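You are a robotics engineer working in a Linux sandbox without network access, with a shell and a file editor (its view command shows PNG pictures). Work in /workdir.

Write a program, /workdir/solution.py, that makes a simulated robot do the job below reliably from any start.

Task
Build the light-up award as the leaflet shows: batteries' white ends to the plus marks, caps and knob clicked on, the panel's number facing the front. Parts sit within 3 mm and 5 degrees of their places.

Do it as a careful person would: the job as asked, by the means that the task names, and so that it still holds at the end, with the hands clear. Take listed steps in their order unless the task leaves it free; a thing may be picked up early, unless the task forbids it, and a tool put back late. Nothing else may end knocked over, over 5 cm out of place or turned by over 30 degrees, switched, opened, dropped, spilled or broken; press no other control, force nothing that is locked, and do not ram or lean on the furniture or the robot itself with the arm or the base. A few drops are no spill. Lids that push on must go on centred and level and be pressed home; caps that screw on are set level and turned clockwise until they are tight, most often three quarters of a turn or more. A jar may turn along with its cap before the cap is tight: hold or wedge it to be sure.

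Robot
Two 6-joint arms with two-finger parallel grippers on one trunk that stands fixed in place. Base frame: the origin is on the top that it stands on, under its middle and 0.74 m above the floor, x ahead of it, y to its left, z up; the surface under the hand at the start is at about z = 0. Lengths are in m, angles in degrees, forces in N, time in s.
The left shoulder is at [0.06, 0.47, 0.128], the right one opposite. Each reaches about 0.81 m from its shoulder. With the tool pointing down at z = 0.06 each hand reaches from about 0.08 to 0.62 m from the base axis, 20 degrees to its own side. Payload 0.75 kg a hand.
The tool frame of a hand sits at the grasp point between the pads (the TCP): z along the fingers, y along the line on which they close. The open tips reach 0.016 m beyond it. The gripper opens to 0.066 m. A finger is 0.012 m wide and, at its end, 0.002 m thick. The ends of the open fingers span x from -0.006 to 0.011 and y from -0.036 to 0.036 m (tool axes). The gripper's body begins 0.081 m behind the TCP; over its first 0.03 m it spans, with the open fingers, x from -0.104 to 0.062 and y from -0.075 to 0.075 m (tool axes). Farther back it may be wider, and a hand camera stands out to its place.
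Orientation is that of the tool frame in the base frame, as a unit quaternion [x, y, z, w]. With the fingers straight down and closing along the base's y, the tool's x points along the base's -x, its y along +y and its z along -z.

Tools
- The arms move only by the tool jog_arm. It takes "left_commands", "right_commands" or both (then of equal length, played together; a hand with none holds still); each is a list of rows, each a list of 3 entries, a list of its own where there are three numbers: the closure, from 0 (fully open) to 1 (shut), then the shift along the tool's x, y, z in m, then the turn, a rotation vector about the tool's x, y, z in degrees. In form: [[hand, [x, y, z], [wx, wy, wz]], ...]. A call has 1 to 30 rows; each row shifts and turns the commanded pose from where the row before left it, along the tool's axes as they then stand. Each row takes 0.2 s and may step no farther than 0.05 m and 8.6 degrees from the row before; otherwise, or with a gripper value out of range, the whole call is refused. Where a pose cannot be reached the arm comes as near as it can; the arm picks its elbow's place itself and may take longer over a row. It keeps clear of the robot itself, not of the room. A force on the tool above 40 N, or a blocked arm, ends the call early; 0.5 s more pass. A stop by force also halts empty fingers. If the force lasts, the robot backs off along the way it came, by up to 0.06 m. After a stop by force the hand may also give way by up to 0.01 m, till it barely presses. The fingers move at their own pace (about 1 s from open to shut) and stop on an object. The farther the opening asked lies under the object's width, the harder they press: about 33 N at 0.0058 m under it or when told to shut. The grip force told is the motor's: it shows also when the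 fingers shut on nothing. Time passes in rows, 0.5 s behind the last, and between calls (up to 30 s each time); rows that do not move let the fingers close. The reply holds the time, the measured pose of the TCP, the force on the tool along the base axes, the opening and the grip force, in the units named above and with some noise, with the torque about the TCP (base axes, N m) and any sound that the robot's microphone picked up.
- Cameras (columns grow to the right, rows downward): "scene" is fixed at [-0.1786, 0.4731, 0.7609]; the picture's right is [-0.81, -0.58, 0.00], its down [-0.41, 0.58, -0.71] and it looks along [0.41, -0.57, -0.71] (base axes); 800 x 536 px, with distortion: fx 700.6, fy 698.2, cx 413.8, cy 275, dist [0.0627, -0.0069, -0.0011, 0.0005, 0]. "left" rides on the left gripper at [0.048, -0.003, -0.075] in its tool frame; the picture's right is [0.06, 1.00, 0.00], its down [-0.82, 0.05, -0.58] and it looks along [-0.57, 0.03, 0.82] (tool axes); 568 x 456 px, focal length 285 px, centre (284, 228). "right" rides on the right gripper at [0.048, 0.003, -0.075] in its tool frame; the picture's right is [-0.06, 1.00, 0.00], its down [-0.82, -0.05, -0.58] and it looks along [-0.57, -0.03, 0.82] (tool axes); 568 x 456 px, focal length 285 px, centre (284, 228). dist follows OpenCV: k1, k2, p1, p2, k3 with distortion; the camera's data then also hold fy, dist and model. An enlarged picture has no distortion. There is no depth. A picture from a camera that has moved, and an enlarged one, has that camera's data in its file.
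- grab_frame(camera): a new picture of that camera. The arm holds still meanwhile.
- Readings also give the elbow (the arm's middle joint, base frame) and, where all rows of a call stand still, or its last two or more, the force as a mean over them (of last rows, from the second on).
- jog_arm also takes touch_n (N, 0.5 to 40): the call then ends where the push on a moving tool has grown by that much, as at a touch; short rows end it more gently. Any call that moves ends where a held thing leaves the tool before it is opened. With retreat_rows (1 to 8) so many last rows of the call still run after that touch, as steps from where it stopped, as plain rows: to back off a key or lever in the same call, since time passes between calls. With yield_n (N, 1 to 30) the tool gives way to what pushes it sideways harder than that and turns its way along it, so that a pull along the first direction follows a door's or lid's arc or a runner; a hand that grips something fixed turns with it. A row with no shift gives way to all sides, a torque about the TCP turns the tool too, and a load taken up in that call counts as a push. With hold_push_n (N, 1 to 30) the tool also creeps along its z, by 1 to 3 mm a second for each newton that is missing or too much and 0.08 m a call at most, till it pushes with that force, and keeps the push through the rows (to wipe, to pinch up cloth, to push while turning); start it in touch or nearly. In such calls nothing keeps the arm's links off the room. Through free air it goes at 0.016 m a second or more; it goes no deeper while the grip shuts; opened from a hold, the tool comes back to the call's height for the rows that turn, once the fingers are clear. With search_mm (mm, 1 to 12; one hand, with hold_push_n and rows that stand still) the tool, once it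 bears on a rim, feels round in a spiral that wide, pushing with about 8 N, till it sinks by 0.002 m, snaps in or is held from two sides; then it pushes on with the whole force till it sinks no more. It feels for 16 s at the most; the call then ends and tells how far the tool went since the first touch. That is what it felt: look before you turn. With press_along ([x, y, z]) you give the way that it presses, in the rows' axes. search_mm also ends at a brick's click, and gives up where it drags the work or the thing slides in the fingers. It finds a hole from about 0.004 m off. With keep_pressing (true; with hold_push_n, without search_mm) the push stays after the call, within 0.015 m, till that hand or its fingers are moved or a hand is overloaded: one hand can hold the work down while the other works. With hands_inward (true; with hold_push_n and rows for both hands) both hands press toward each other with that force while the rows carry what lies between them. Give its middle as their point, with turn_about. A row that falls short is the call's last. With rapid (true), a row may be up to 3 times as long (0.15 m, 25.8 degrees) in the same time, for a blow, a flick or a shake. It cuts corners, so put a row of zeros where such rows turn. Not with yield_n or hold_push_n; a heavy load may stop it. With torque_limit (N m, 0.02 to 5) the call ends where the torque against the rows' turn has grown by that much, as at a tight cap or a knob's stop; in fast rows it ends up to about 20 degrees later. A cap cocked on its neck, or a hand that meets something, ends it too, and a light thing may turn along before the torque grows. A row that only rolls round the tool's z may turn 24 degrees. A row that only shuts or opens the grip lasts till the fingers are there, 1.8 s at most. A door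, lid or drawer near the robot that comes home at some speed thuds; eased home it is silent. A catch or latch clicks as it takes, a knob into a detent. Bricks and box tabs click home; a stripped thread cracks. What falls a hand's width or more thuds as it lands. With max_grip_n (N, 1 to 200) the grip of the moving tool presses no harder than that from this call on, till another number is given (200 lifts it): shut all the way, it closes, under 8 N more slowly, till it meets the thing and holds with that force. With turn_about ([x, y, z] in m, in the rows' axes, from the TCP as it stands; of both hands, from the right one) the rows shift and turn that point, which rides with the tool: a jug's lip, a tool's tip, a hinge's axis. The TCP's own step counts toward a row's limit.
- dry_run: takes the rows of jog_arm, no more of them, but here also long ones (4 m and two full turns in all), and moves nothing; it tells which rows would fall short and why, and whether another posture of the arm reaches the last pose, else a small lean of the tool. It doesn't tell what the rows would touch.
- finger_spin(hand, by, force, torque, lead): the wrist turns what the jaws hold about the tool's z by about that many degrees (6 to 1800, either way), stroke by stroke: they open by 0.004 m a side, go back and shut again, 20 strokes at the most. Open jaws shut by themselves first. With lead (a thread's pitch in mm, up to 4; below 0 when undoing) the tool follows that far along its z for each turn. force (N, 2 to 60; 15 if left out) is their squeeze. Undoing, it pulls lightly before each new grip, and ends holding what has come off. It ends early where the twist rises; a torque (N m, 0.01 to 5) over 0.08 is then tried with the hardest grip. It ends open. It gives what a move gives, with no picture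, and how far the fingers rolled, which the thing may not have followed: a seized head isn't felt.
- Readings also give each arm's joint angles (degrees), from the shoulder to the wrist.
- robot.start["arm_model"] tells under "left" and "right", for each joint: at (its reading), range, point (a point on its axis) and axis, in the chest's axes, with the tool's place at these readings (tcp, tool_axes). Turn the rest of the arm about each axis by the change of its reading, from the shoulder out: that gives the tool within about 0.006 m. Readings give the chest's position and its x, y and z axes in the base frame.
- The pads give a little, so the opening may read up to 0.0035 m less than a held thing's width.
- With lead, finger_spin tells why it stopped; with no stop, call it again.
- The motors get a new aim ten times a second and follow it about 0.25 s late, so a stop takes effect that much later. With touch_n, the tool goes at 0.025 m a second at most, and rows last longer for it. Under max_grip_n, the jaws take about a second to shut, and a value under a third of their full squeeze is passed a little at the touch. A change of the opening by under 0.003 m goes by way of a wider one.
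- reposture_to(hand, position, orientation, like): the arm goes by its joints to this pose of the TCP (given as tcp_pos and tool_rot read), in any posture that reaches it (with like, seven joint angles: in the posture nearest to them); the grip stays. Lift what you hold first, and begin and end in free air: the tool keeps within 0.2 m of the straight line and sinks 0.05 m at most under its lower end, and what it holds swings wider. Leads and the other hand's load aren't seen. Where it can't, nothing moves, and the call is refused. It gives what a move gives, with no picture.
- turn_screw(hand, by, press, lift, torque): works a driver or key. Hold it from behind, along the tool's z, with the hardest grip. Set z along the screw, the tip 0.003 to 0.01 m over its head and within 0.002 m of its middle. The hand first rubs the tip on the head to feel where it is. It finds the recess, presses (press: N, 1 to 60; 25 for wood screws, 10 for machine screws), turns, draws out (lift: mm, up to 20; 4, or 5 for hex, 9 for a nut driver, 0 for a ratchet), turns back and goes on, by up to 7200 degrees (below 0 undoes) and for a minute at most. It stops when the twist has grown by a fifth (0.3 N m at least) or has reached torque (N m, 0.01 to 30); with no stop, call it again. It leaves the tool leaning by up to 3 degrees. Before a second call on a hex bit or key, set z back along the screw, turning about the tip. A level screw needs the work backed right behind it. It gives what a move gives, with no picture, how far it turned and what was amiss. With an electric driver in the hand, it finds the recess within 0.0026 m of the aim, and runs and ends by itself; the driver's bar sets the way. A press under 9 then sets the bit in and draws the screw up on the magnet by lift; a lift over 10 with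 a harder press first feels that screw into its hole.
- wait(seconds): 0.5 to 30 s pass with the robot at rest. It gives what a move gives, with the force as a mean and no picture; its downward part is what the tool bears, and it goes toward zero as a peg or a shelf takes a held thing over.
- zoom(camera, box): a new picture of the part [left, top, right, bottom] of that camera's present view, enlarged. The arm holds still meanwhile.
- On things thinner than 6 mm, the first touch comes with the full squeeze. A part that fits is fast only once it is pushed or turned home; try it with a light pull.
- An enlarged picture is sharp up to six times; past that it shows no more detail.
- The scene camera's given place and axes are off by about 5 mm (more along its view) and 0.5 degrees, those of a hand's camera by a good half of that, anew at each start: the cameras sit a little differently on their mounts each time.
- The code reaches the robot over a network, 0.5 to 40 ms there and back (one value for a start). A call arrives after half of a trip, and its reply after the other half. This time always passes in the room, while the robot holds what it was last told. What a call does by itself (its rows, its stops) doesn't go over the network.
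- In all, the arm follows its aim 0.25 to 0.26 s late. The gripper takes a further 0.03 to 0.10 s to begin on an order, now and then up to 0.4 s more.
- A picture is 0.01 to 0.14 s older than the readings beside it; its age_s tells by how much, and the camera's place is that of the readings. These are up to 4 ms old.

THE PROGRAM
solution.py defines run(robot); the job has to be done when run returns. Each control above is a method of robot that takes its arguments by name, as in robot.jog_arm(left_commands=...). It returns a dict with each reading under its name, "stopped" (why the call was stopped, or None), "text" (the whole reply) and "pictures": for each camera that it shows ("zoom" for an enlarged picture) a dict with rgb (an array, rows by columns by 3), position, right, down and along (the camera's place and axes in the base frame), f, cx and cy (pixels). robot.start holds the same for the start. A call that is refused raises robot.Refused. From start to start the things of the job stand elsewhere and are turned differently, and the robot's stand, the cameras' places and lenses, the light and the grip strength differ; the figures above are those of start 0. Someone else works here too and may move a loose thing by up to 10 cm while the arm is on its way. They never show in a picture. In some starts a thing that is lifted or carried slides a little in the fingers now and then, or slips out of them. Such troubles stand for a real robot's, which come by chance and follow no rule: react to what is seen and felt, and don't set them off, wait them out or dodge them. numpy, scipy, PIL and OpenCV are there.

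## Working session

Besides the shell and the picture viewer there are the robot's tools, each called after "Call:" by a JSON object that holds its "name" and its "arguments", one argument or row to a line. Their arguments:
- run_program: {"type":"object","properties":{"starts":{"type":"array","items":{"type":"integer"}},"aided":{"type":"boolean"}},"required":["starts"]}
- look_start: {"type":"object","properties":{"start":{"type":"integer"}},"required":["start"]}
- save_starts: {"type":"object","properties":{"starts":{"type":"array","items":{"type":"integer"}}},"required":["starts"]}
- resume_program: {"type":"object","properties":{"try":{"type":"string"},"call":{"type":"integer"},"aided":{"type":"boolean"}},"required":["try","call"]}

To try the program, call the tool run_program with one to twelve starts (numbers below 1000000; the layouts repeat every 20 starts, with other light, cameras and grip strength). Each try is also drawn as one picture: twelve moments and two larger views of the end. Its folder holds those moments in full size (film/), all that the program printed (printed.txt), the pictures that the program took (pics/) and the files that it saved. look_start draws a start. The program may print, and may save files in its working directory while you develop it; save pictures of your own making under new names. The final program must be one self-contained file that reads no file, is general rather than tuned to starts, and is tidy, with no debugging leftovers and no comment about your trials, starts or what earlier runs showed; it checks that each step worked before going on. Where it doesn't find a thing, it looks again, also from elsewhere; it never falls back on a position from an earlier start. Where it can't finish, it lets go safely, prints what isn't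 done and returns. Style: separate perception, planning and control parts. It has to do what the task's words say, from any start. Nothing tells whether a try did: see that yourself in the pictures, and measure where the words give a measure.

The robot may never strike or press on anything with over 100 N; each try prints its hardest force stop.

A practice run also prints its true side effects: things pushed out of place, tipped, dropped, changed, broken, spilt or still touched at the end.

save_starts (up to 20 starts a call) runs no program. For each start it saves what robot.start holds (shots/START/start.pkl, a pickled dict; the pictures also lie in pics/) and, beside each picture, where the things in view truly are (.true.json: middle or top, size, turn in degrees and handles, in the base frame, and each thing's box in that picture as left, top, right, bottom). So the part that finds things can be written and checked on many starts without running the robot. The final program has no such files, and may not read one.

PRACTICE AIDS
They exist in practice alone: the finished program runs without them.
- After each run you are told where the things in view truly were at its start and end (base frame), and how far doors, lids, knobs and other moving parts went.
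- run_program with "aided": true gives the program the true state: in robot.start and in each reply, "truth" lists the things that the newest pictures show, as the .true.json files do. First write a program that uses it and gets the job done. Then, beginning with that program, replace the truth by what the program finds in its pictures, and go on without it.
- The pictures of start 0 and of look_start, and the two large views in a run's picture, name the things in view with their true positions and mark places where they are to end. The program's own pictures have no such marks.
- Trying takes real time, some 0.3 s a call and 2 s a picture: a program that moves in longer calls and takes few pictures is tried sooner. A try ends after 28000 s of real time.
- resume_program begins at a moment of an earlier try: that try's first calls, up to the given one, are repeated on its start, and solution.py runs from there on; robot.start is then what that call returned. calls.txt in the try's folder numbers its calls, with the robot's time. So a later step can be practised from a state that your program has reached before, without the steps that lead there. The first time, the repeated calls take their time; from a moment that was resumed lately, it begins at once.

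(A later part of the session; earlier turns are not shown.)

```bash
cd /workdir; ls; ls dev runs; wc -l dev/*.py; cat dev/s00_head.py dev/s05_kin.py
```

```text
a.png
b.png
dev
m0.png
m12.png
m16.png
m4.png
m8.png
mont.py
pics
runs
shots
solution.py
start0
dev:
P.pkl
ba.py
bm.py
fits.pkl
fits2.pkl
kin0.py
p1.py
p2.py
p3.py
probe2.py
probe3.py
probe_lib.py
rect.py
s00_head.py
s05_kin.py
s10_kit.py
s20_fit.py
s40_hand.py
t1.py
t2.py
t3.py
t4.py
t5.py
t6.py
t7.py

runs:
002_start13
003_start0
004_start3
004_start5
005_start0
005_start2
005_start7
006_start17
006_start5
   40 dev/ba.py
   53 dev/bm.py
   24 dev/kin0.py
   19 dev/p1.py
   21 dev/p2.py
   36 dev/p3.py
   34 dev/probe2.py
   29 dev/probe3.py
   30 dev/probe_lib.py
    9 dev/rect.py
  199 dev/s00_head.py
   59 dev/s05_kin.py
   52 dev/s10_kit.py
  193 dev/s20_fit.py
  169 dev/s40_hand.py
   16 dev/t1.py
    5 dev/t2.py
   16 dev/t3.py
   12 dev/t4.py
   26 dev/t5.py
   21 dev/t6.py
   16 dev/t7.py
 1079 total
"""Builds the light-up award: LED bar, batteries, cover, caps, knob, panel.

The arms' readings are only roughly true, so every grasp and every insertion is steered by the hand's own camera,
in which 3-D edge models of the part and of its seat are fitted.

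Sections: geometry, the kit and the hand (models), perception, planning, control, the job.
Units are metres and radians; the drawings of the parts are given in millimetres.
"""
import itertools
import math

import cv2
import numpy as np
from scipy.spatial import ConvexHull
from scipy.spatial.transform import Rotation

MM = 0.001
DEG = math.pi / 180


# ======================================================================================================================
# Geometry
# ======================================================================================================================

X_AXIS, Y_AXIS, Z_AXIS = np.eye(3)


def turn(vector):
    """Rotation matrix of a rotation vector."""
    return cv2.Rodrigues(np.asarray(vector, float))[0]


def turn_vector(rotation):
    return Rotation.from_matrix(rotation).as_rotvec()


def rot_x(angle):
    return turn(X_AXIS * angle)


def rot_y(angle):
    return turn(Y_AXIS * angle)


def rot_z(angle):
    return turn(Z_AXIS * angle)


def pose(position=(0, 0, 0), rotation=None):
    result = np.eye(4)
    result[:3, 3] = position
    if rotation is not None:
        result[:3, :3] = rotation
    return result


def inverse(frame):
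    return pose(-frame[:3, :3].T @ frame[:3, 3], frame[:3, :3].T)


def apply(frame, points):
    return np.asarray(points, float) @ frame[:3, :3].T + frame[:3, 3]


def shifted(frame, offset):
    """The frame moved by an offset given in its parent's axes."""
    return pose(frame[:3, 3] + offset, frame[:3, :3])


def raised(frame, height):
    return shifted(frame, Z_AXIS * height)


def stepped(frame, step):
    """The frame shifted and turned by six numbers, in its own axes."""
    return frame @ pose(step[:3], turn(step[3:]))


def step_between(first, second):
    between = inverse(first) @ second
    return np.r_[between[:3, 3], turn_vector(between[:3, :3])]


def blend(first, second, share):
    return stepped(first, step_between(first, second) * share)


def unit(vector):
    vector = np.asarray(vector, float)
    return vector / np.maximum(np.linalg.norm(vector, axis=-1, keepdims=True), 1e-12)


def heading(vector):
    return math.atan2(vector[1], vector[0])


def wrapped(angle):
    return (angle + math.pi) % (2 * math.pi) - math.pi


def angle_between(first, second):
    return math.acos(np.clip(unit(first) @ unit(second), -1, 1))


def turn_onto(first, second):
    """The least rotation that takes one direction onto another."""
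    return turn(unit(np.cross(first, second)) * angle_between(first, second))


def rectangle(x0, x1, y0, y1):
    return np.array([[x0, y0], [x1, y0], [x1, y1], [x0, y1]], float)


def circle(x, y, radius, sides=24):
    angles = np.arange(sides) * 2 * math.pi / sides
    return np.c_[x + radius * np.cos(angles), y + radius * np.sin(angles)]


def rounded(x0, x1, y0, y1, radius):
    centres = rectangle(x0 + radius, x1 - radius, y0 + radius, y1 - radius)
    quarter = np.linspace(0, math.pi / 2, 6)
    return np.vstack([centre + radius * np.c_[np.cos(quarter + start), np.sin(quarter + start)]
                      for centre, start in zip(centres, np.array([2, 3, 0, 1]) * math.pi / 2)])


class Solid:
    """A convex body, kept as the planes that bound it."""

    def __init__(self, corners):
        self.corners = np.asarray(corners, float)
        planes = ConvexHull(self.corners).equations
        self.planes = planes[np.unique(planes.round(6), axis=0, return_index=True)[1]]

    def gap(self, points):
        """A lower bound of each point's distance from the body; negative inside it."""
        return (points @ self.planes[:, :3].T + self.planes[:, 3]).max(axis=-1)

    def hides(self, eye, points, margin):
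        """Which points are hidden from the eye by the body grown by the margin."""
        at_eye = self.planes[:, :3] @ eye + self.planes[:, 3] - margin
        rate = (points - eye) @ self.planes[:, :3].T
        rate[np.abs(rate) < 1e-12] = 1e-12
        crossing = -at_eye / rate
        enters = np.where(rate < 0, crossing, 0).max(axis=1)
        leaves = np.where(rate > 0, crossing, 1).min(axis=1)
        return np.maximum(enters, 0) < np.minimum(leaves, 1)


class Shape:
    """A thing's drawing: the edges that pictures show of it, and the solids that hide them or are in the way."""

    def __init__(self, spacing=2.0):
        self.spacing = spacing
        self.edges = np.zeros((0, 14))      # point, tangent, the two faces' normals, outline only, weight
        self.solids = []

    def edge(self, start, end, normals, outline_only=False, weight=1.0):
        start, end = np.asarray(start, float), np.asarray(end, float)
        length = np.linalg.norm(end - start)
        count = max(1, round(length / self.spacing))
        points = start + np.outer((np.arange(count) + 0.5) / count, end - start)
        rest = np.r_[unit(end - start), normals[0], normals[1], outline_only,
                     weight * min(1.0, length / count / self.spacing)]
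        self.edges = np.vstack([self.edges, np.c_[points * MM, np.tile(rest, (count, 1))]])

    def ring(self, outline, z, facing=1, pocket=False, weight=1.0, frame=np.eye(3)):
        """The edge between a level face (facing up or down) and the wall along a counter-clockwise outline."""
        for start, end in zip(outline, np.roll(outline, -1, axis=0)):
            wall = unit([end[1] - start[1], start[0] - end[0], 0]) * (-1 if pocket else 1)
            self.edge(frame @ [*start, z], frame @ [*end, z], (frame @ wall, frame @ Z_AXIS * facing), weight=weight)

    def uprights(self, outline, z0, z1, weight=1.0, frame=np.eye(3)):
        sides = np.roll(outline, -1, axis=0) - outline
        walls = unit(np.c_[sides[:, 1], -sides[:, 0], np.zeros(len(sides))]) @ frame.T
        for corner, before, after in zip(outline, np.roll(walls, 1, axis=0), walls):
            self.edge(frame @ [*corner, z0], frame @ [*corner, z1], (before, after), before @ after > 0.7, weight)

    def solid(self, outline, z0, z1, frame=np.eye(3)):
        self.solids.append(Solid([frame @ [x, y, z] * MM for x, y in outline for z in (z0, z1)]))

    def prism(self, outline, z0, z1, weight=1.0, foot=1.0, frame=np.eye(3)):
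        self.ring(outline, z1, weight=weight, frame=frame)
        if foot:
            self.ring(outline, z0, facing=-1, weight=weight * foot, frame=frame)
        self.uprights(outline, z0, z1, weight, frame)
        self.solid(outline, z0, z1, frame)

    def corners(self):
        return np.vstack([solid.corners for solid in self.solids])

    def seen_edges(self, eye):
        """The rows of the edges that show from a point in the shape's own frame."""
        to_eye = eye - self.edges[:, :3]
        first = (to_eye * self.edges[:, 6:9]).sum(axis=1) > 0
        second = (to_eye * self.edges[:, 9:12]).sum(axis=1) > 0
        edges = self.edges[np.where(self.edges[:, 12] > 0, first != second, first | second)]
        for solid in self.solids:
            edges = edges[~solid.hides(eye, edges[:, :3], -0.15 * MM)]
        return edges


class Kinematics:
    """One arm's joints: waist, shoulder, elbow, forearm roll, wrist pitch, wrist roll (signed as the right arm's)."""

    UPPER_ARM = np.array([0.0595, 0.0, 0.3])
    FOREARM = 0.3
    WRIST = 0.1997
    LOWEST = np.array([-170, -100, 14, -170, -100, -170]) * DEG
    HIGHEST = np.array([170, 66, 170, 170, 122, 170]) * DEG

    def __init__(self, side, start):
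        self.signs = np.array([-1, 1, 1, -1, 1, -1]) if side == 'left' else np.ones(6)
        self.shoulder = np.array(start['arm_model'][side]['point'][1]) + np.round(start['chest position'], 3)

    def from_reading(self, angles):
        return np.delete(angles, 2) * DEG * self.signs

    def chain(self, joints):
        """Where each joint is, where its axis points, and the tool's pose."""
        waist = rot_z(joints[0])
        upper = waist @ rot_y(joints[1])
        fore = upper @ rot_y(joints[2])
        rolled = fore @ rot_z(joints[3])
        tool = rolled @ rot_y(joints[4]) @ rot_z(joints[5])
        elbow = self.shoulder + upper @ self.UPPER_ARM
        wrist = elbow + fore[:, 2] * self.FOREARM
        points = np.array([self.shoulder, self.shoulder, elbow, wrist, wrist, wrist])
        axes = np.array([Z_AXIS, waist[:, 1], waist[:, 1], fore[:, 2], rolled[:, 1], tool[:, 2]])
        return points, axes, pose(wrist + tool[:, 2] * self.WRIST, tool)

    def tool(self, joints):
        return self.chain(joints)[2]

    def rates(self, joints):
        """The tool's step, in its own axes, for a unit turn of each joint."""
        points, axes, tool = self.chain(joints)
        return np.vstack([(np.cross(axes, tool[:3, 3] - points) @ tool[:3, :3]).T, (axes @ tool[:3, :3]).T])

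    def solve(self, tool):
        """The elbow-up joints for a tool pose, or None where the arm is too short; limits are not looked at."""
        wrist = tool[:3, 3] - tool[:3, 2] * self.WRIST - self.shoulder
        upper, crank = np.linalg.norm(self.UPPER_ARM), math.atan2(self.UPPER_ARM[0], self.UPPER_ARM[2])
        cosine = (wrist @ wrist - upper ** 2 - self.FOREARM ** 2) / (2 * upper * self.FOREARM)
        if abs(cosine) > 1:
            return None
        bend = math.acos(cosine)
        lean = (math.atan2(math.hypot(*wrist[:2]), wrist[2])
                - math.atan2(self.FOREARM * math.sin(bend), upper + self.FOREARM * cosine))
        hand = (rot_z(heading(wrist)) @ rot_y(lean + bend)).T @ tool[:3, :3]
        return np.array([heading(wrist), lean - crank, bend + crank, heading(hand[:, 2]),
                         math.acos(np.clip(hand[2, 2], -1, 1)), math.atan2(hand[2, 1], -hand[2, 0])])

    def leeway(self, joints):
        """How far the joint nearest to a limit is from it; below zero where the pose is out of reach."""
        if joints is None:
            return -1.0
        straight_wrist, straight_elbow = joints[4] - 20 * DEG, joints[2] - 26 * DEG
        return min((joints - self.LOWEST).min(), (self.HIGHEST - joints).min(), straight_wrist, straight_elbow)
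```

```bash
cd /workdir; cat dev/s10_kit.py dev/s20_fit.py dev/s40_hand.py
```

```text
# ======================================================================================================================
# The kit and the hand, drawn in millimetres
# The base's frame stands under its middle: x to the back, y to the left, z up.
# ======================================================================================================================

BOARD_TOP = 0.015
RIM, FLOOR = 28, 6
POSTS = ((18, 81), (18, -81))
SHAFT = (-28, -81)


def draw_base():
    shape = Shape(2.5)
    outline, cavity = rounded(-51, 51, -95, 95, 8), rounded(-41, 41, -68, 68, 4)
    shape.ring(outline, RIM)
    shape.ring(outline, 0, facing=-1, weight=0.5)
    shape.uprights(outline, 0, RIM)
    shape.ring(cavity, RIM, pocket=True)
    shape.ring(cavity, FLOOR, pocket=True, weight=0.5)
    shape.solid(rectangle(-45, 45, -90, 90), 0, FLOOR)
    for (x, y), radius, top in ((POSTS[0], 4, 44), (POSTS[1], 4, 44), (SHAFT, 3, 45)):
        shape.ring(circle(x, y, radius - 0.9, 16), top, weight=2)
        shape.ring(circle(x, y, radius, 16), RIM, facing=-1)
        shape.uprights(circle(x, y, radius), RIM, top - 1)
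        shape.solid(circle(x, y, radius, 8), RIM, top - 1)
    cross = np.vstack([np.array([(1.4, 1.4), (1.4, 5), (-1.4, 5)]) @ rot_z(-quarter * math.pi / 2)[:2, :2]
                       for quarter in range(4)])
    bracket = np.array([(11.7, 48.3), (11.7, 67), (-11.7, 67), (-11.7, 48.3), (-8, 48.3), (-8, 61), (8, 61), (8, 48.3)])
    for side in (-1, 1):
        shape.solid(rectangle(41 * side, 51 * side, -88, 88), 0, RIM)
        shape.solid(rounded(-51, 51, *sorted((68 * side, 95 * side)), 8)[[0, 5, 6, 11, 12, 17, 18, 23]], 0, RIM)
        shape.solid(rectangle(-51, 51, 68 * side, 80 * side), 0, RIM)
        bay = 27.5 * side
        shape.ring(rectangle(-1.4, 1.4, bay + 10, bay + 20), FLOOR, weight=2)
        shape.ring(cross + [0, bay - 15], FLOOR, weight=2)
        shape.ring(bracket * side + [18, 0], 12.5)
        shape.ring(bracket * side + [18, 0], FLOOR, facing=-1, weight=0.5)
        shape.solid(rectangle(6.3, 29.7, 61 * side, 67 * side), FLOOR, 12.5)
        for x in (6.3, 26):
            shape.solid(rectangle(x, x + 3.7, 48.3 * side, 67 * side), FLOOR, 12.5)
        for x, y in itertools.product((-28.5, -10), (bay - 17, bay + 17)):
            shape.prism(rectangle(x, x + 2.5, y - 3, y + 3), FLOOR, 17, foot=0.5)
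        shape.prism(rectangle(*sorted((52.5 * side, 62 * side)), -71.1, 71.1), 0, 9, weight=0.15)
        shape.prism(rectangle(-38, 38, *sorted((96.5 * side, 106 * side))), 0, 9, weight=0.15)
    for y in (-55, 0, 55):
        shape.prism(rectangle(-23, -13, y - 1, y + 1), FLOOR, 20.5, foot=0)
    return shape


BASE = draw_base()


# ======================================================================================================================
# Perception: pictures, and fitting a shape's edges to them
# ======================================================================================================================

class View:
    """A picture without distortion, and the pose of its camera (x right, y down, z along the view)."""

    def __init__(self, rgb, camera, focal, centre, valid=None):
        self.rgb, self.camera, self.focal, self.centre = rgb, camera, focal, np.asarray(centre, float)
        self.size = np.array(rgb.shape[1::-1])
        self.valid = np.ones(rgb.shape[:2], bool) if valid is None else valid
        self.tones = cv2.GaussianBlur(rgb.astype(np.float32) + 25, (0, 0), 0.7)

    @classmethod
    def of(cls, picture, camera=None):
        if camera is None:
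            camera = camera_pose(picture)
        rgb, centre = picture['rgb'], np.array([picture['cx'], picture['cy']]) - PIXEL_MIDDLE
        if picture.get('dist') is not None:
            lens = np.array([[picture['f'], 0, centre[0]], [0, picture.get('fy', picture['f']), centre[1]], [0, 0, 1]])
            square = lens.copy()
            square[1, 1] = picture['f']
            rgb = cv2.undistort(rgb, lens, np.asarray(picture['dist'], float), None, square)
        return cls(rgb, camera, picture['f'], centre)

    @property
    def eye(self):
        return self.camera[:3, 3]

    def project(self, points):
        local = apply(inverse(self.camera), points)
        return self.centre + self.focal * local[..., :2] / np.maximum(local[..., 2:], 1e-4)

    def rays(self, pixels):
        flat = (np.asarray(pixels, float) - self.centre) / self.focal
        return unit(np.concatenate([flat, np.ones_like(flat[..., :1])], axis=-1)) @ self.camera[:3, :3].T

    def on_level(self, pixels, height):
        rays = self.rays(pixels)
        return self.eye + rays * (height - self.eye[2]) / np.minimum(rays[..., 2:], -1e-3)

    def shows(self, pixels, border=2):
        inside = ((pixels >= border) & (pixels <= self.size - 1 - border)).all(axis=-1)
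        column, row = np.moveaxis(np.clip(pixels, 0, self.size - 1).round().astype(int), -1, 0)
        return inside & self.valid[row, column]

    def sample(self, pixels, image=None):
        pixels = np.asarray(pixels, np.float32)
        grid = pixels.reshape(-1, pixels.shape[-2], 2)
        found = cv2.remap(self.tones if image is None else image, grid, None, cv2.INTER_LINEAR,
                          borderMode=cv2.BORDER_REPLICATE)
        return found.reshape(pixels.shape[:-1] + (-1,))

    def aimed_at(self, point, pixel_size, half):
        """The picture as a camera at the same place would take it, looking straight at a point."""
        ray = point - self.eye
        camera = pose(self.eye, turn_onto(self.camera[:3, 2], ray) @ self.camera[:3, :3])
        focal = np.linalg.norm(ray) / pixel_size
        grid = np.moveaxis(np.mgrid[-half:half + 1, -half:half + 1][::-1], 0, -1) / focal
        pixels = self.project(apply(camera, np.concatenate([grid, np.ones_like(grid[..., :1])], axis=-1)))
        shrink = self.focal / focal
        source = cv2.GaussianBlur(self.rgb, (0, 0), 0.4 * shrink) if shrink > 1.5 else self.rgb
        return View(self.sample(pixels, source), camera, focal, (half, half), self.shows(pixels, 1))


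PIXEL_MIDDLE = 0.5


def camera_pose(picture):
    axes = np.c_[picture['right'], picture['down'], picture['along']]
    return pose(picture['position'], Rotation.from_matrix(axes).as_matrix())


class EdgeSamples:
    """Points on the edges of a placed shape that a view should show, with their pixels and image normals."""

    def __init__(self, view, shape, place, blockers=(), apart=0.0):
        edges = shape.seen_edges(apply(inverse(place), view.eye))
        for other, other_place in blockers:
            local = inverse(other_place)
            eye, points = apply(local, view.eye), apply(local @ place, edges[:, :3])
            hidden = np.zeros(len(edges), bool)
            for solid in other.solids:
                hidden |= solid.hides(eye, points, 0.3 * MM)
            edges = edges[~hidden]
        pixels = view.project(apply(place, edges[:, :3]))
        along = view.project(apply(place, edges[:, :3] + 0.1 * MM * edges[:, 3:6])) - pixels
        keep = np.flatnonzero(view.shows(pixels, 3))
        if apart:
            keep = keep[np.unique((pixels[keep] / apart).round(), axis=0, return_index=True)[1]]
        self.points, self.pixels, self.weights = edges[keep, :3], pixels[keep], edges[keep, 13]
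        self.along = unit(along[keep])
        self.across = self.along[:, ::-1] * [1, -1]

    def find_edges(self, view, reach):
        """For each point: how far across the edge the picture's best edge lies (pixels), and its contrast."""
        offsets = np.arange(-reach - 2, reach + 3)
        profile = sum(view.sample((self.pixels + side * self.along)[:, None] + offsets[:, None] * self.across[:, None])
                      for side in (-1.5, 0, 1.5)) / 3
        slope = np.linalg.norm(profile[:, 2:] - profile[:, :-2], axis=2)
        before, middle, after = slope[:, :-2], slope[:, 1:-1], slope[:, 2:]
        contrast = middle / profile[:, 2:-2].mean(axis=2)
        peaks = (middle >= before) & (middle > after) & (contrast > FAINT_EDGE)
        merit = peaks * np.sqrt(np.minimum(contrast, 0.6)) * np.exp(-(offsets[2:-2] / reach) ** 2)
        best = np.arange(len(merit)), merit.argmax(axis=1)
        fine = (before[best] - after[best]) / np.minimum(2 * (before[best] - 2 * middle[best] + after[best]), -1e-6)
        return offsets[2:-2][best[1]] + np.clip(fine, -0.5, 0.5), contrast[best] * peaks[best]


FAINT_EDGE = 0.06


class Fit:
    """A fitted pose, the share of the shape's edges that were found there, and how well they pin the pose down."""

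    def __init__(self, place, support, count, information):
        self.place, self.support, self.count, self.information = place, support, count, information

    def spread(self):
        return np.sqrt(np.diag(np.linalg.inv(self.information)))


def looseness(shift, tilt):
    """The information matrix of a guess that is good to so many metres and radians, along its own axes."""
    return np.diag(1 / np.r_[np.broadcast_to(shift, 3), np.broadcast_to(tilt, 3)] ** 2)


def edge_rates(view, samples, place):
    """How many pixels each sample moves across its edge for a unit step of the shape, in its own axes."""
    to_camera = inverse(view.camera) @ place
    local = apply(to_camera, samples.points)
    depthward = -(samples.across * local[:, :2]).sum(axis=1) / local[:, 2]
    by_shift = (np.c_[samples.across, depthward] * view.focal / local[:, 2:]) @ to_camera[:3, :3]
    return np.c_[by_shift, np.cross(samples.points, by_shift)]


def fit_shape(views, shape, start, belief, trust, blockers=(), reaches=(6, 4, 3, 2, 2)):
    """Moves a shape from its start until its edges lie on those of the views, held softly to a believed pose."""
    place, information, found, expected = start, trust, 0.0, 0.0
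    for reach in reaches:
        rates, misses, weights, expected = [np.zeros((0, 6))], [[]], [[]], 0.0
        for view in views:
            samples = EdgeSamples(view, shape, place, blockers)
            if len(samples.points):
                miss, contrast = samples.find_edges(view, reach)
                rates.append(edge_rates(view, samples, place))
                misses.append(miss)
                weights.append(samples.weights * np.minimum(contrast / (3 * FAINT_EDGE), 1))
                expected += samples.weights.sum()
        rates, misses, weights = np.vstack(rates), np.concatenate(misses), np.concatenate(weights)
        to_belief, step = step_between(place, belief), np.zeros(6)
        for _ in range(4):
            robust = weights / (1 + ((misses - rates @ step) / (0.4 * reach)) ** 2) ** 2
            scaled = rates * (robust / (0.5 + 0.25 * reach) ** 2)[:, None]
            information = trust + scaled.T @ rates
            step = np.linalg.solve(information, trust @ to_belief + scaled.T @ misses)
        place = stepped(place, step)
        found = weights[np.abs(misses - rates @ step) < 1.2].sum()
    return Fit(place, found / max(expected, 1.0), expected, information)


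def search_shape(view, shape, guesses, reach, pixel_size, blockers=(), keep=3):
    """Slides each guessed pose over the picture, up to a reach in metres; gives the best poses with their scores."""
    corners = apply(guesses[0], shape.corners())
    middle = corners.mean(axis=0)
    slide = int(reach / pixel_size)
    half = slide + int(1.15 * np.linalg.norm(corners - middle, axis=1).max() / pixel_size) + 4
    crop = view.aimed_at(middle, pixel_size, half)
    slopes = [cv2.Sobel(np.log(crop.tones), -1, *order, scale=0.25) for order in ((1, 0), (0, 1))]
    total = np.sqrt((slopes[0] ** 2 + slopes[1] ** 2).sum(axis=2)) + 1e-6
    usable = cv2.erode(crop.valid.astype(np.uint8), np.ones((5, 5), np.uint8)) > 0
    answers = []
    for angle in np.arange(8) * math.pi / 8:
        slope = np.linalg.norm(slopes[0] * math.cos(angle) + slopes[1] * math.sin(angle), axis=2)
        answer = cv2.GaussianBlur((slope / total) ** 8 * total ** 2 / (total ** 2 + 0.15 ** 2), (0, 0), 0.9)
        answers.append(np.pad(np.where(usable, answer, 0.1).astype(np.float32), slide))
    crop.valid = np.ones_like(crop.valid)
    results = []
    for guess in guesses:
        samples = EdgeSamples(crop, shape, guess, blockers, apart=2.0)
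        bins = (np.arctan2(samples.across[:, 1], samples.across[:, 0]) * 8 / math.pi).round().astype(int) % 8
        score = np.zeros((2 * slide + 1,) * 2, np.float32)
        for (column, row), index in zip(samples.pixels.round().astype(int), bins):
            score += answers[index][row:row + 2 * slide + 1, column:column + 2 * slide + 1]
        score /= max(len(bins), 10)
        for _ in range(2):
            row, column = np.unravel_index(score.argmax(), score.shape)
            swing = turn_onto(crop.camera[:3, 2], crop.rays(crop.centre + [column - slide, row - slide]))
            results.append((float(score[row, column]), pose(view.eye, swing) @ pose(-view.eye) @ guess))
            cv2.circle(score, (int(column), int(row)), 4, 0, -1)
    return sorted(results, key=lambda result: -result[0])[:keep]


# ======================================================================================================================
# Control: one soft arm with its gripper and camera
# ======================================================================================================================

class Setback(Exception):
    """A step did not go as planned; the job looks again and repeats it."""


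class Hand:
    """Moves an arm in true poses: it keeps track of the command, the calibration and the joints' friction."""

    FULL_OPENING = 0.066
    PLAY = np.array([0.22, 1.9, 0.6, 0.22, 0.35, 0.3]) * DEG     # a turning joint trails its command by half of this
    JOINT_GROUPS = ([3, 4, 5], [0, 3, 4, 5], [0, 2, 3, 4, 5], [0, 1, 2, 3, 4, 5])

    def __init__(self, robot, side):
        self.robot, self.side = robot, side
        self.arm = Kinematics(side, robot.start)
        self.sounds = []
        self.take(robot.start)
        self.command = self.joints.copy()
        self.way = np.zeros(6)
        self.droop = np.array([0, 0.5, 0, 0, 0, 0]) * DEG
        self.closure = 0.0
        self.lost_command = False
        self.given_mount = inverse(self.arm.tool(self.joints)) @ camera_pose(robot.start['pictures'][side])
        self.offsets, self.mount = np.zeros(6), self.given_mount.copy()
        self.held = None

    # ---- readings

    def take(self, reply):
        """Keeps a reply's readings; joints and pose, each rounded, together give finer joint angles."""
        joints = self.arm.from_reading(reply[f'{self.side}_joint angles'])
        tool = pose(reply[f'{self.side}_tcp_pos'], Rotation.from_quat(reply[f'{self.side}_tool_rot']).as_matrix())
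        rates = self.arm.rates(joints)
        weighted = rates.T @ looseness(0.07 * MM, 0.05 * DEG)
        self.joints = joints + np.linalg.solve(weighted @ rates + np.eye(6) / (0.04 * DEG) ** 2,
                                               weighted @ step_between(self.arm.tool(joints), tool))
        self.width = reply[f'{self.side}_width']
        self.force = np.array(reply.get(f'{self.side}_mean force', reply[f'{self.side}_force']))
        self.sounds += [str(value) for name, value in reply.items() if 'sound' in name or 'heard' in name]

    @property
    def tool(self):
        return self.arm.tool(self.joints + self.offsets)

    def joints_for(self, tool):
        joints = self.arm.solve(tool)
        return None if joints is None else joints - self.offsets

    def leeway(self, tool):
        return self.arm.leeway(self.joints_for(tool))

    # ---- pictures

    def look(self, box=None):
        if box is None:
            picture = self.robot.grab_frame(camera=self.side)['pictures'][self.side]
        else:
            picture = self.robot.zoom(camera=self.side, box=box)['pictures']['zoom']
        read_tool = camera_pose(picture) @ inverse(self.given_mount)
        joints = self.joints + np.linalg.solve(self.arm.rates(self.joints),
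                                               step_between(self.arm.tool(self.joints), read_tool))
        view = View.of(picture, self.arm.tool(joints + self.offsets) @ self.mount)
        view.joints = joints
        return view

    # ---- moves

    def send(self, commands, rest=1, **options):
        """Plays a list of commanded joint sets as rows, then so many rows that stand still."""
        rows, tool = [], self.arm.tool(self.command)
        for joints in commands:
            goal = self.arm.tool(joints)
            step = step_between(tool, goal)
            count = math.ceil(max(np.linalg.norm(step[:3]) / 0.045, np.linalg.norm(step[3:]) / (8 * DEG), 1e-6))
            for part in [blend(tool, goal, (index + 1) / count) for index in range(count)]:
                step = step_between(tool, part)
                rows.append([self.closure, step[:3].tolist(), (step[3:] / DEG).tolist()])
                tool = part
            self.command = joints
        rows += [[self.closure, [0, 0, 0], [0, 0, 0]]] * rest
        for first in range(0, len(rows), 30):
            reply = self.robot.jog_arm(**{f'{self.side}_commands': rows[first:first + 30]}, **options)
            self.take(reply)
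            trouble = reply['stopped'] or next((text for name, text in reply.items() if 'out of reach' in name), None)
            if trouble:
                self.lost_command = True
                raise Setback(f'the {self.side} arm stopped: {trouble}')

    def follow(self, path):
        """Runs along a list of joint sets, each joint commanded ahead by what its friction takes."""
        commands, before = [], self.joints
        for joints in path:
            moving = np.abs(joints - before) > 0.05 * DEG
            self.way = np.where(moving, np.sign(joints - before), self.way)
            commands.append(joints - self.droop + 0.45 * self.way * self.PLAY)
            before = joints
        self.send(commands, rest=2)
        self.droop += 0.3 * (self.joints - path[-1])

    def line_to(self, goal, step=0.02):
        """The joint sets along a straight line of the TCP, or None if it leaves the arm's reach."""
        return straight_path(self.arm, self.joints + self.offsets, goal, step, self.offsets)

    def slide(self, goal, step=0.02):
        path = self.line_to(goal, step)
        if path is None:
            raise Setback(f'the {self.side} arm cannot reach its goal')
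        self.follow(path)

    def nudge(self, change):
        """Turns joints by small amounts; one that turns back is first taken through most of its friction."""
        way = np.sign(change)
        turning_back = (way != 0) & (way != self.way)
        self.way = np.where(way != 0, way, self.way)
        self.send([self.command + change + 0.6 * turning_back * way * self.PLAY])

    def miss(self, goal, point):
        """What still parts the tool from a goal: the shift of a point that rides with it, and the turn (base axes)."""
        tool = self.tool
        return np.r_[apply(goal, point) - apply(tool, point), turn_vector(goal[:3, :3] @ tool[:3, :3].T)]

    def correction(self, goal, point, tolerance):
        """The joint turns that close the miss, left to the smooth-running wrist where that is enough."""
        points, axes, tool = self.arm.chain(self.joints + self.offsets)
        rates = np.vstack([np.cross(axes, apply(tool, point) - points).T, axes.T]) / tolerance[:, None]
        miss = self.miss(goal, point) / tolerance
        for group in self.JOINT_GROUPS:
            change = np.zeros(6)
            change[group] = np.linalg.lstsq(rates[:, group], miss, rcond=None)[0]
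            if np.abs(miss - rates @ change).max() < 0.75:
                break
        return np.where(np.abs(rates * change).max(axis=0) > 0.25, change, 0)

    def settle(self, goal, point=(0, 0, 0), across=0.5 * MM, height=1.0 * MM, angle=0.7 * DEG, tries=14):
        """Corrects the pose until the readings are within the tolerances; tells whether they are."""
        tolerance = np.array([across, across, height, angle, angle, angle])
        stalled = np.zeros(6)
        for _ in range(tries):
            if (np.abs(self.miss(goal, point)) < tolerance).all():
                return True
            change, before = self.correction(goal, point, tolerance), self.joints
            self.nudge(change + np.sign(change) * (stalled == np.sign(change)) * 0.15 * self.PLAY)
            stalled = np.sign(change) * (np.abs(self.joints - before) < 0.25 * np.abs(change))
        return bool((np.abs(self.miss(goal, point)) < tolerance).all())

    def open_to(self, width, **options):
        self.closure = float(np.clip(1 - width / self.FULL_OPENING, 0, 1))
        self.send([], rest=2, **options)


def straight_path(arm, start, goal, step, offsets):
    """Joint sets that take the TCP straight to a goal while the wrist turns the way that its joints allow."""
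    end, first = arm.solve(goal), arm.tool(start)
    if arm.leeway(end) < -4 * DEG:
        return None
    count = math.ceil(max(np.linalg.norm(goal[:3, 3] - first[:3, 3]) / step, np.abs(end - start).max() / (7 * DEG), 1))
    path = []
    for share in np.arange(1, count + 1) / count:
        mixed = start + share * (end - start)
        joints = arm.solve(pose(first[:3, 3] + share * (goal[:3, 3] - first[:3, 3]), arm.tool(mixed)[:3, :3]))
        if arm.leeway(joints) < -4 * DEG or np.abs(joints - mixed).max() > 70 * DEG:
            return None
        path.append(joints - offsets)
    return path
```

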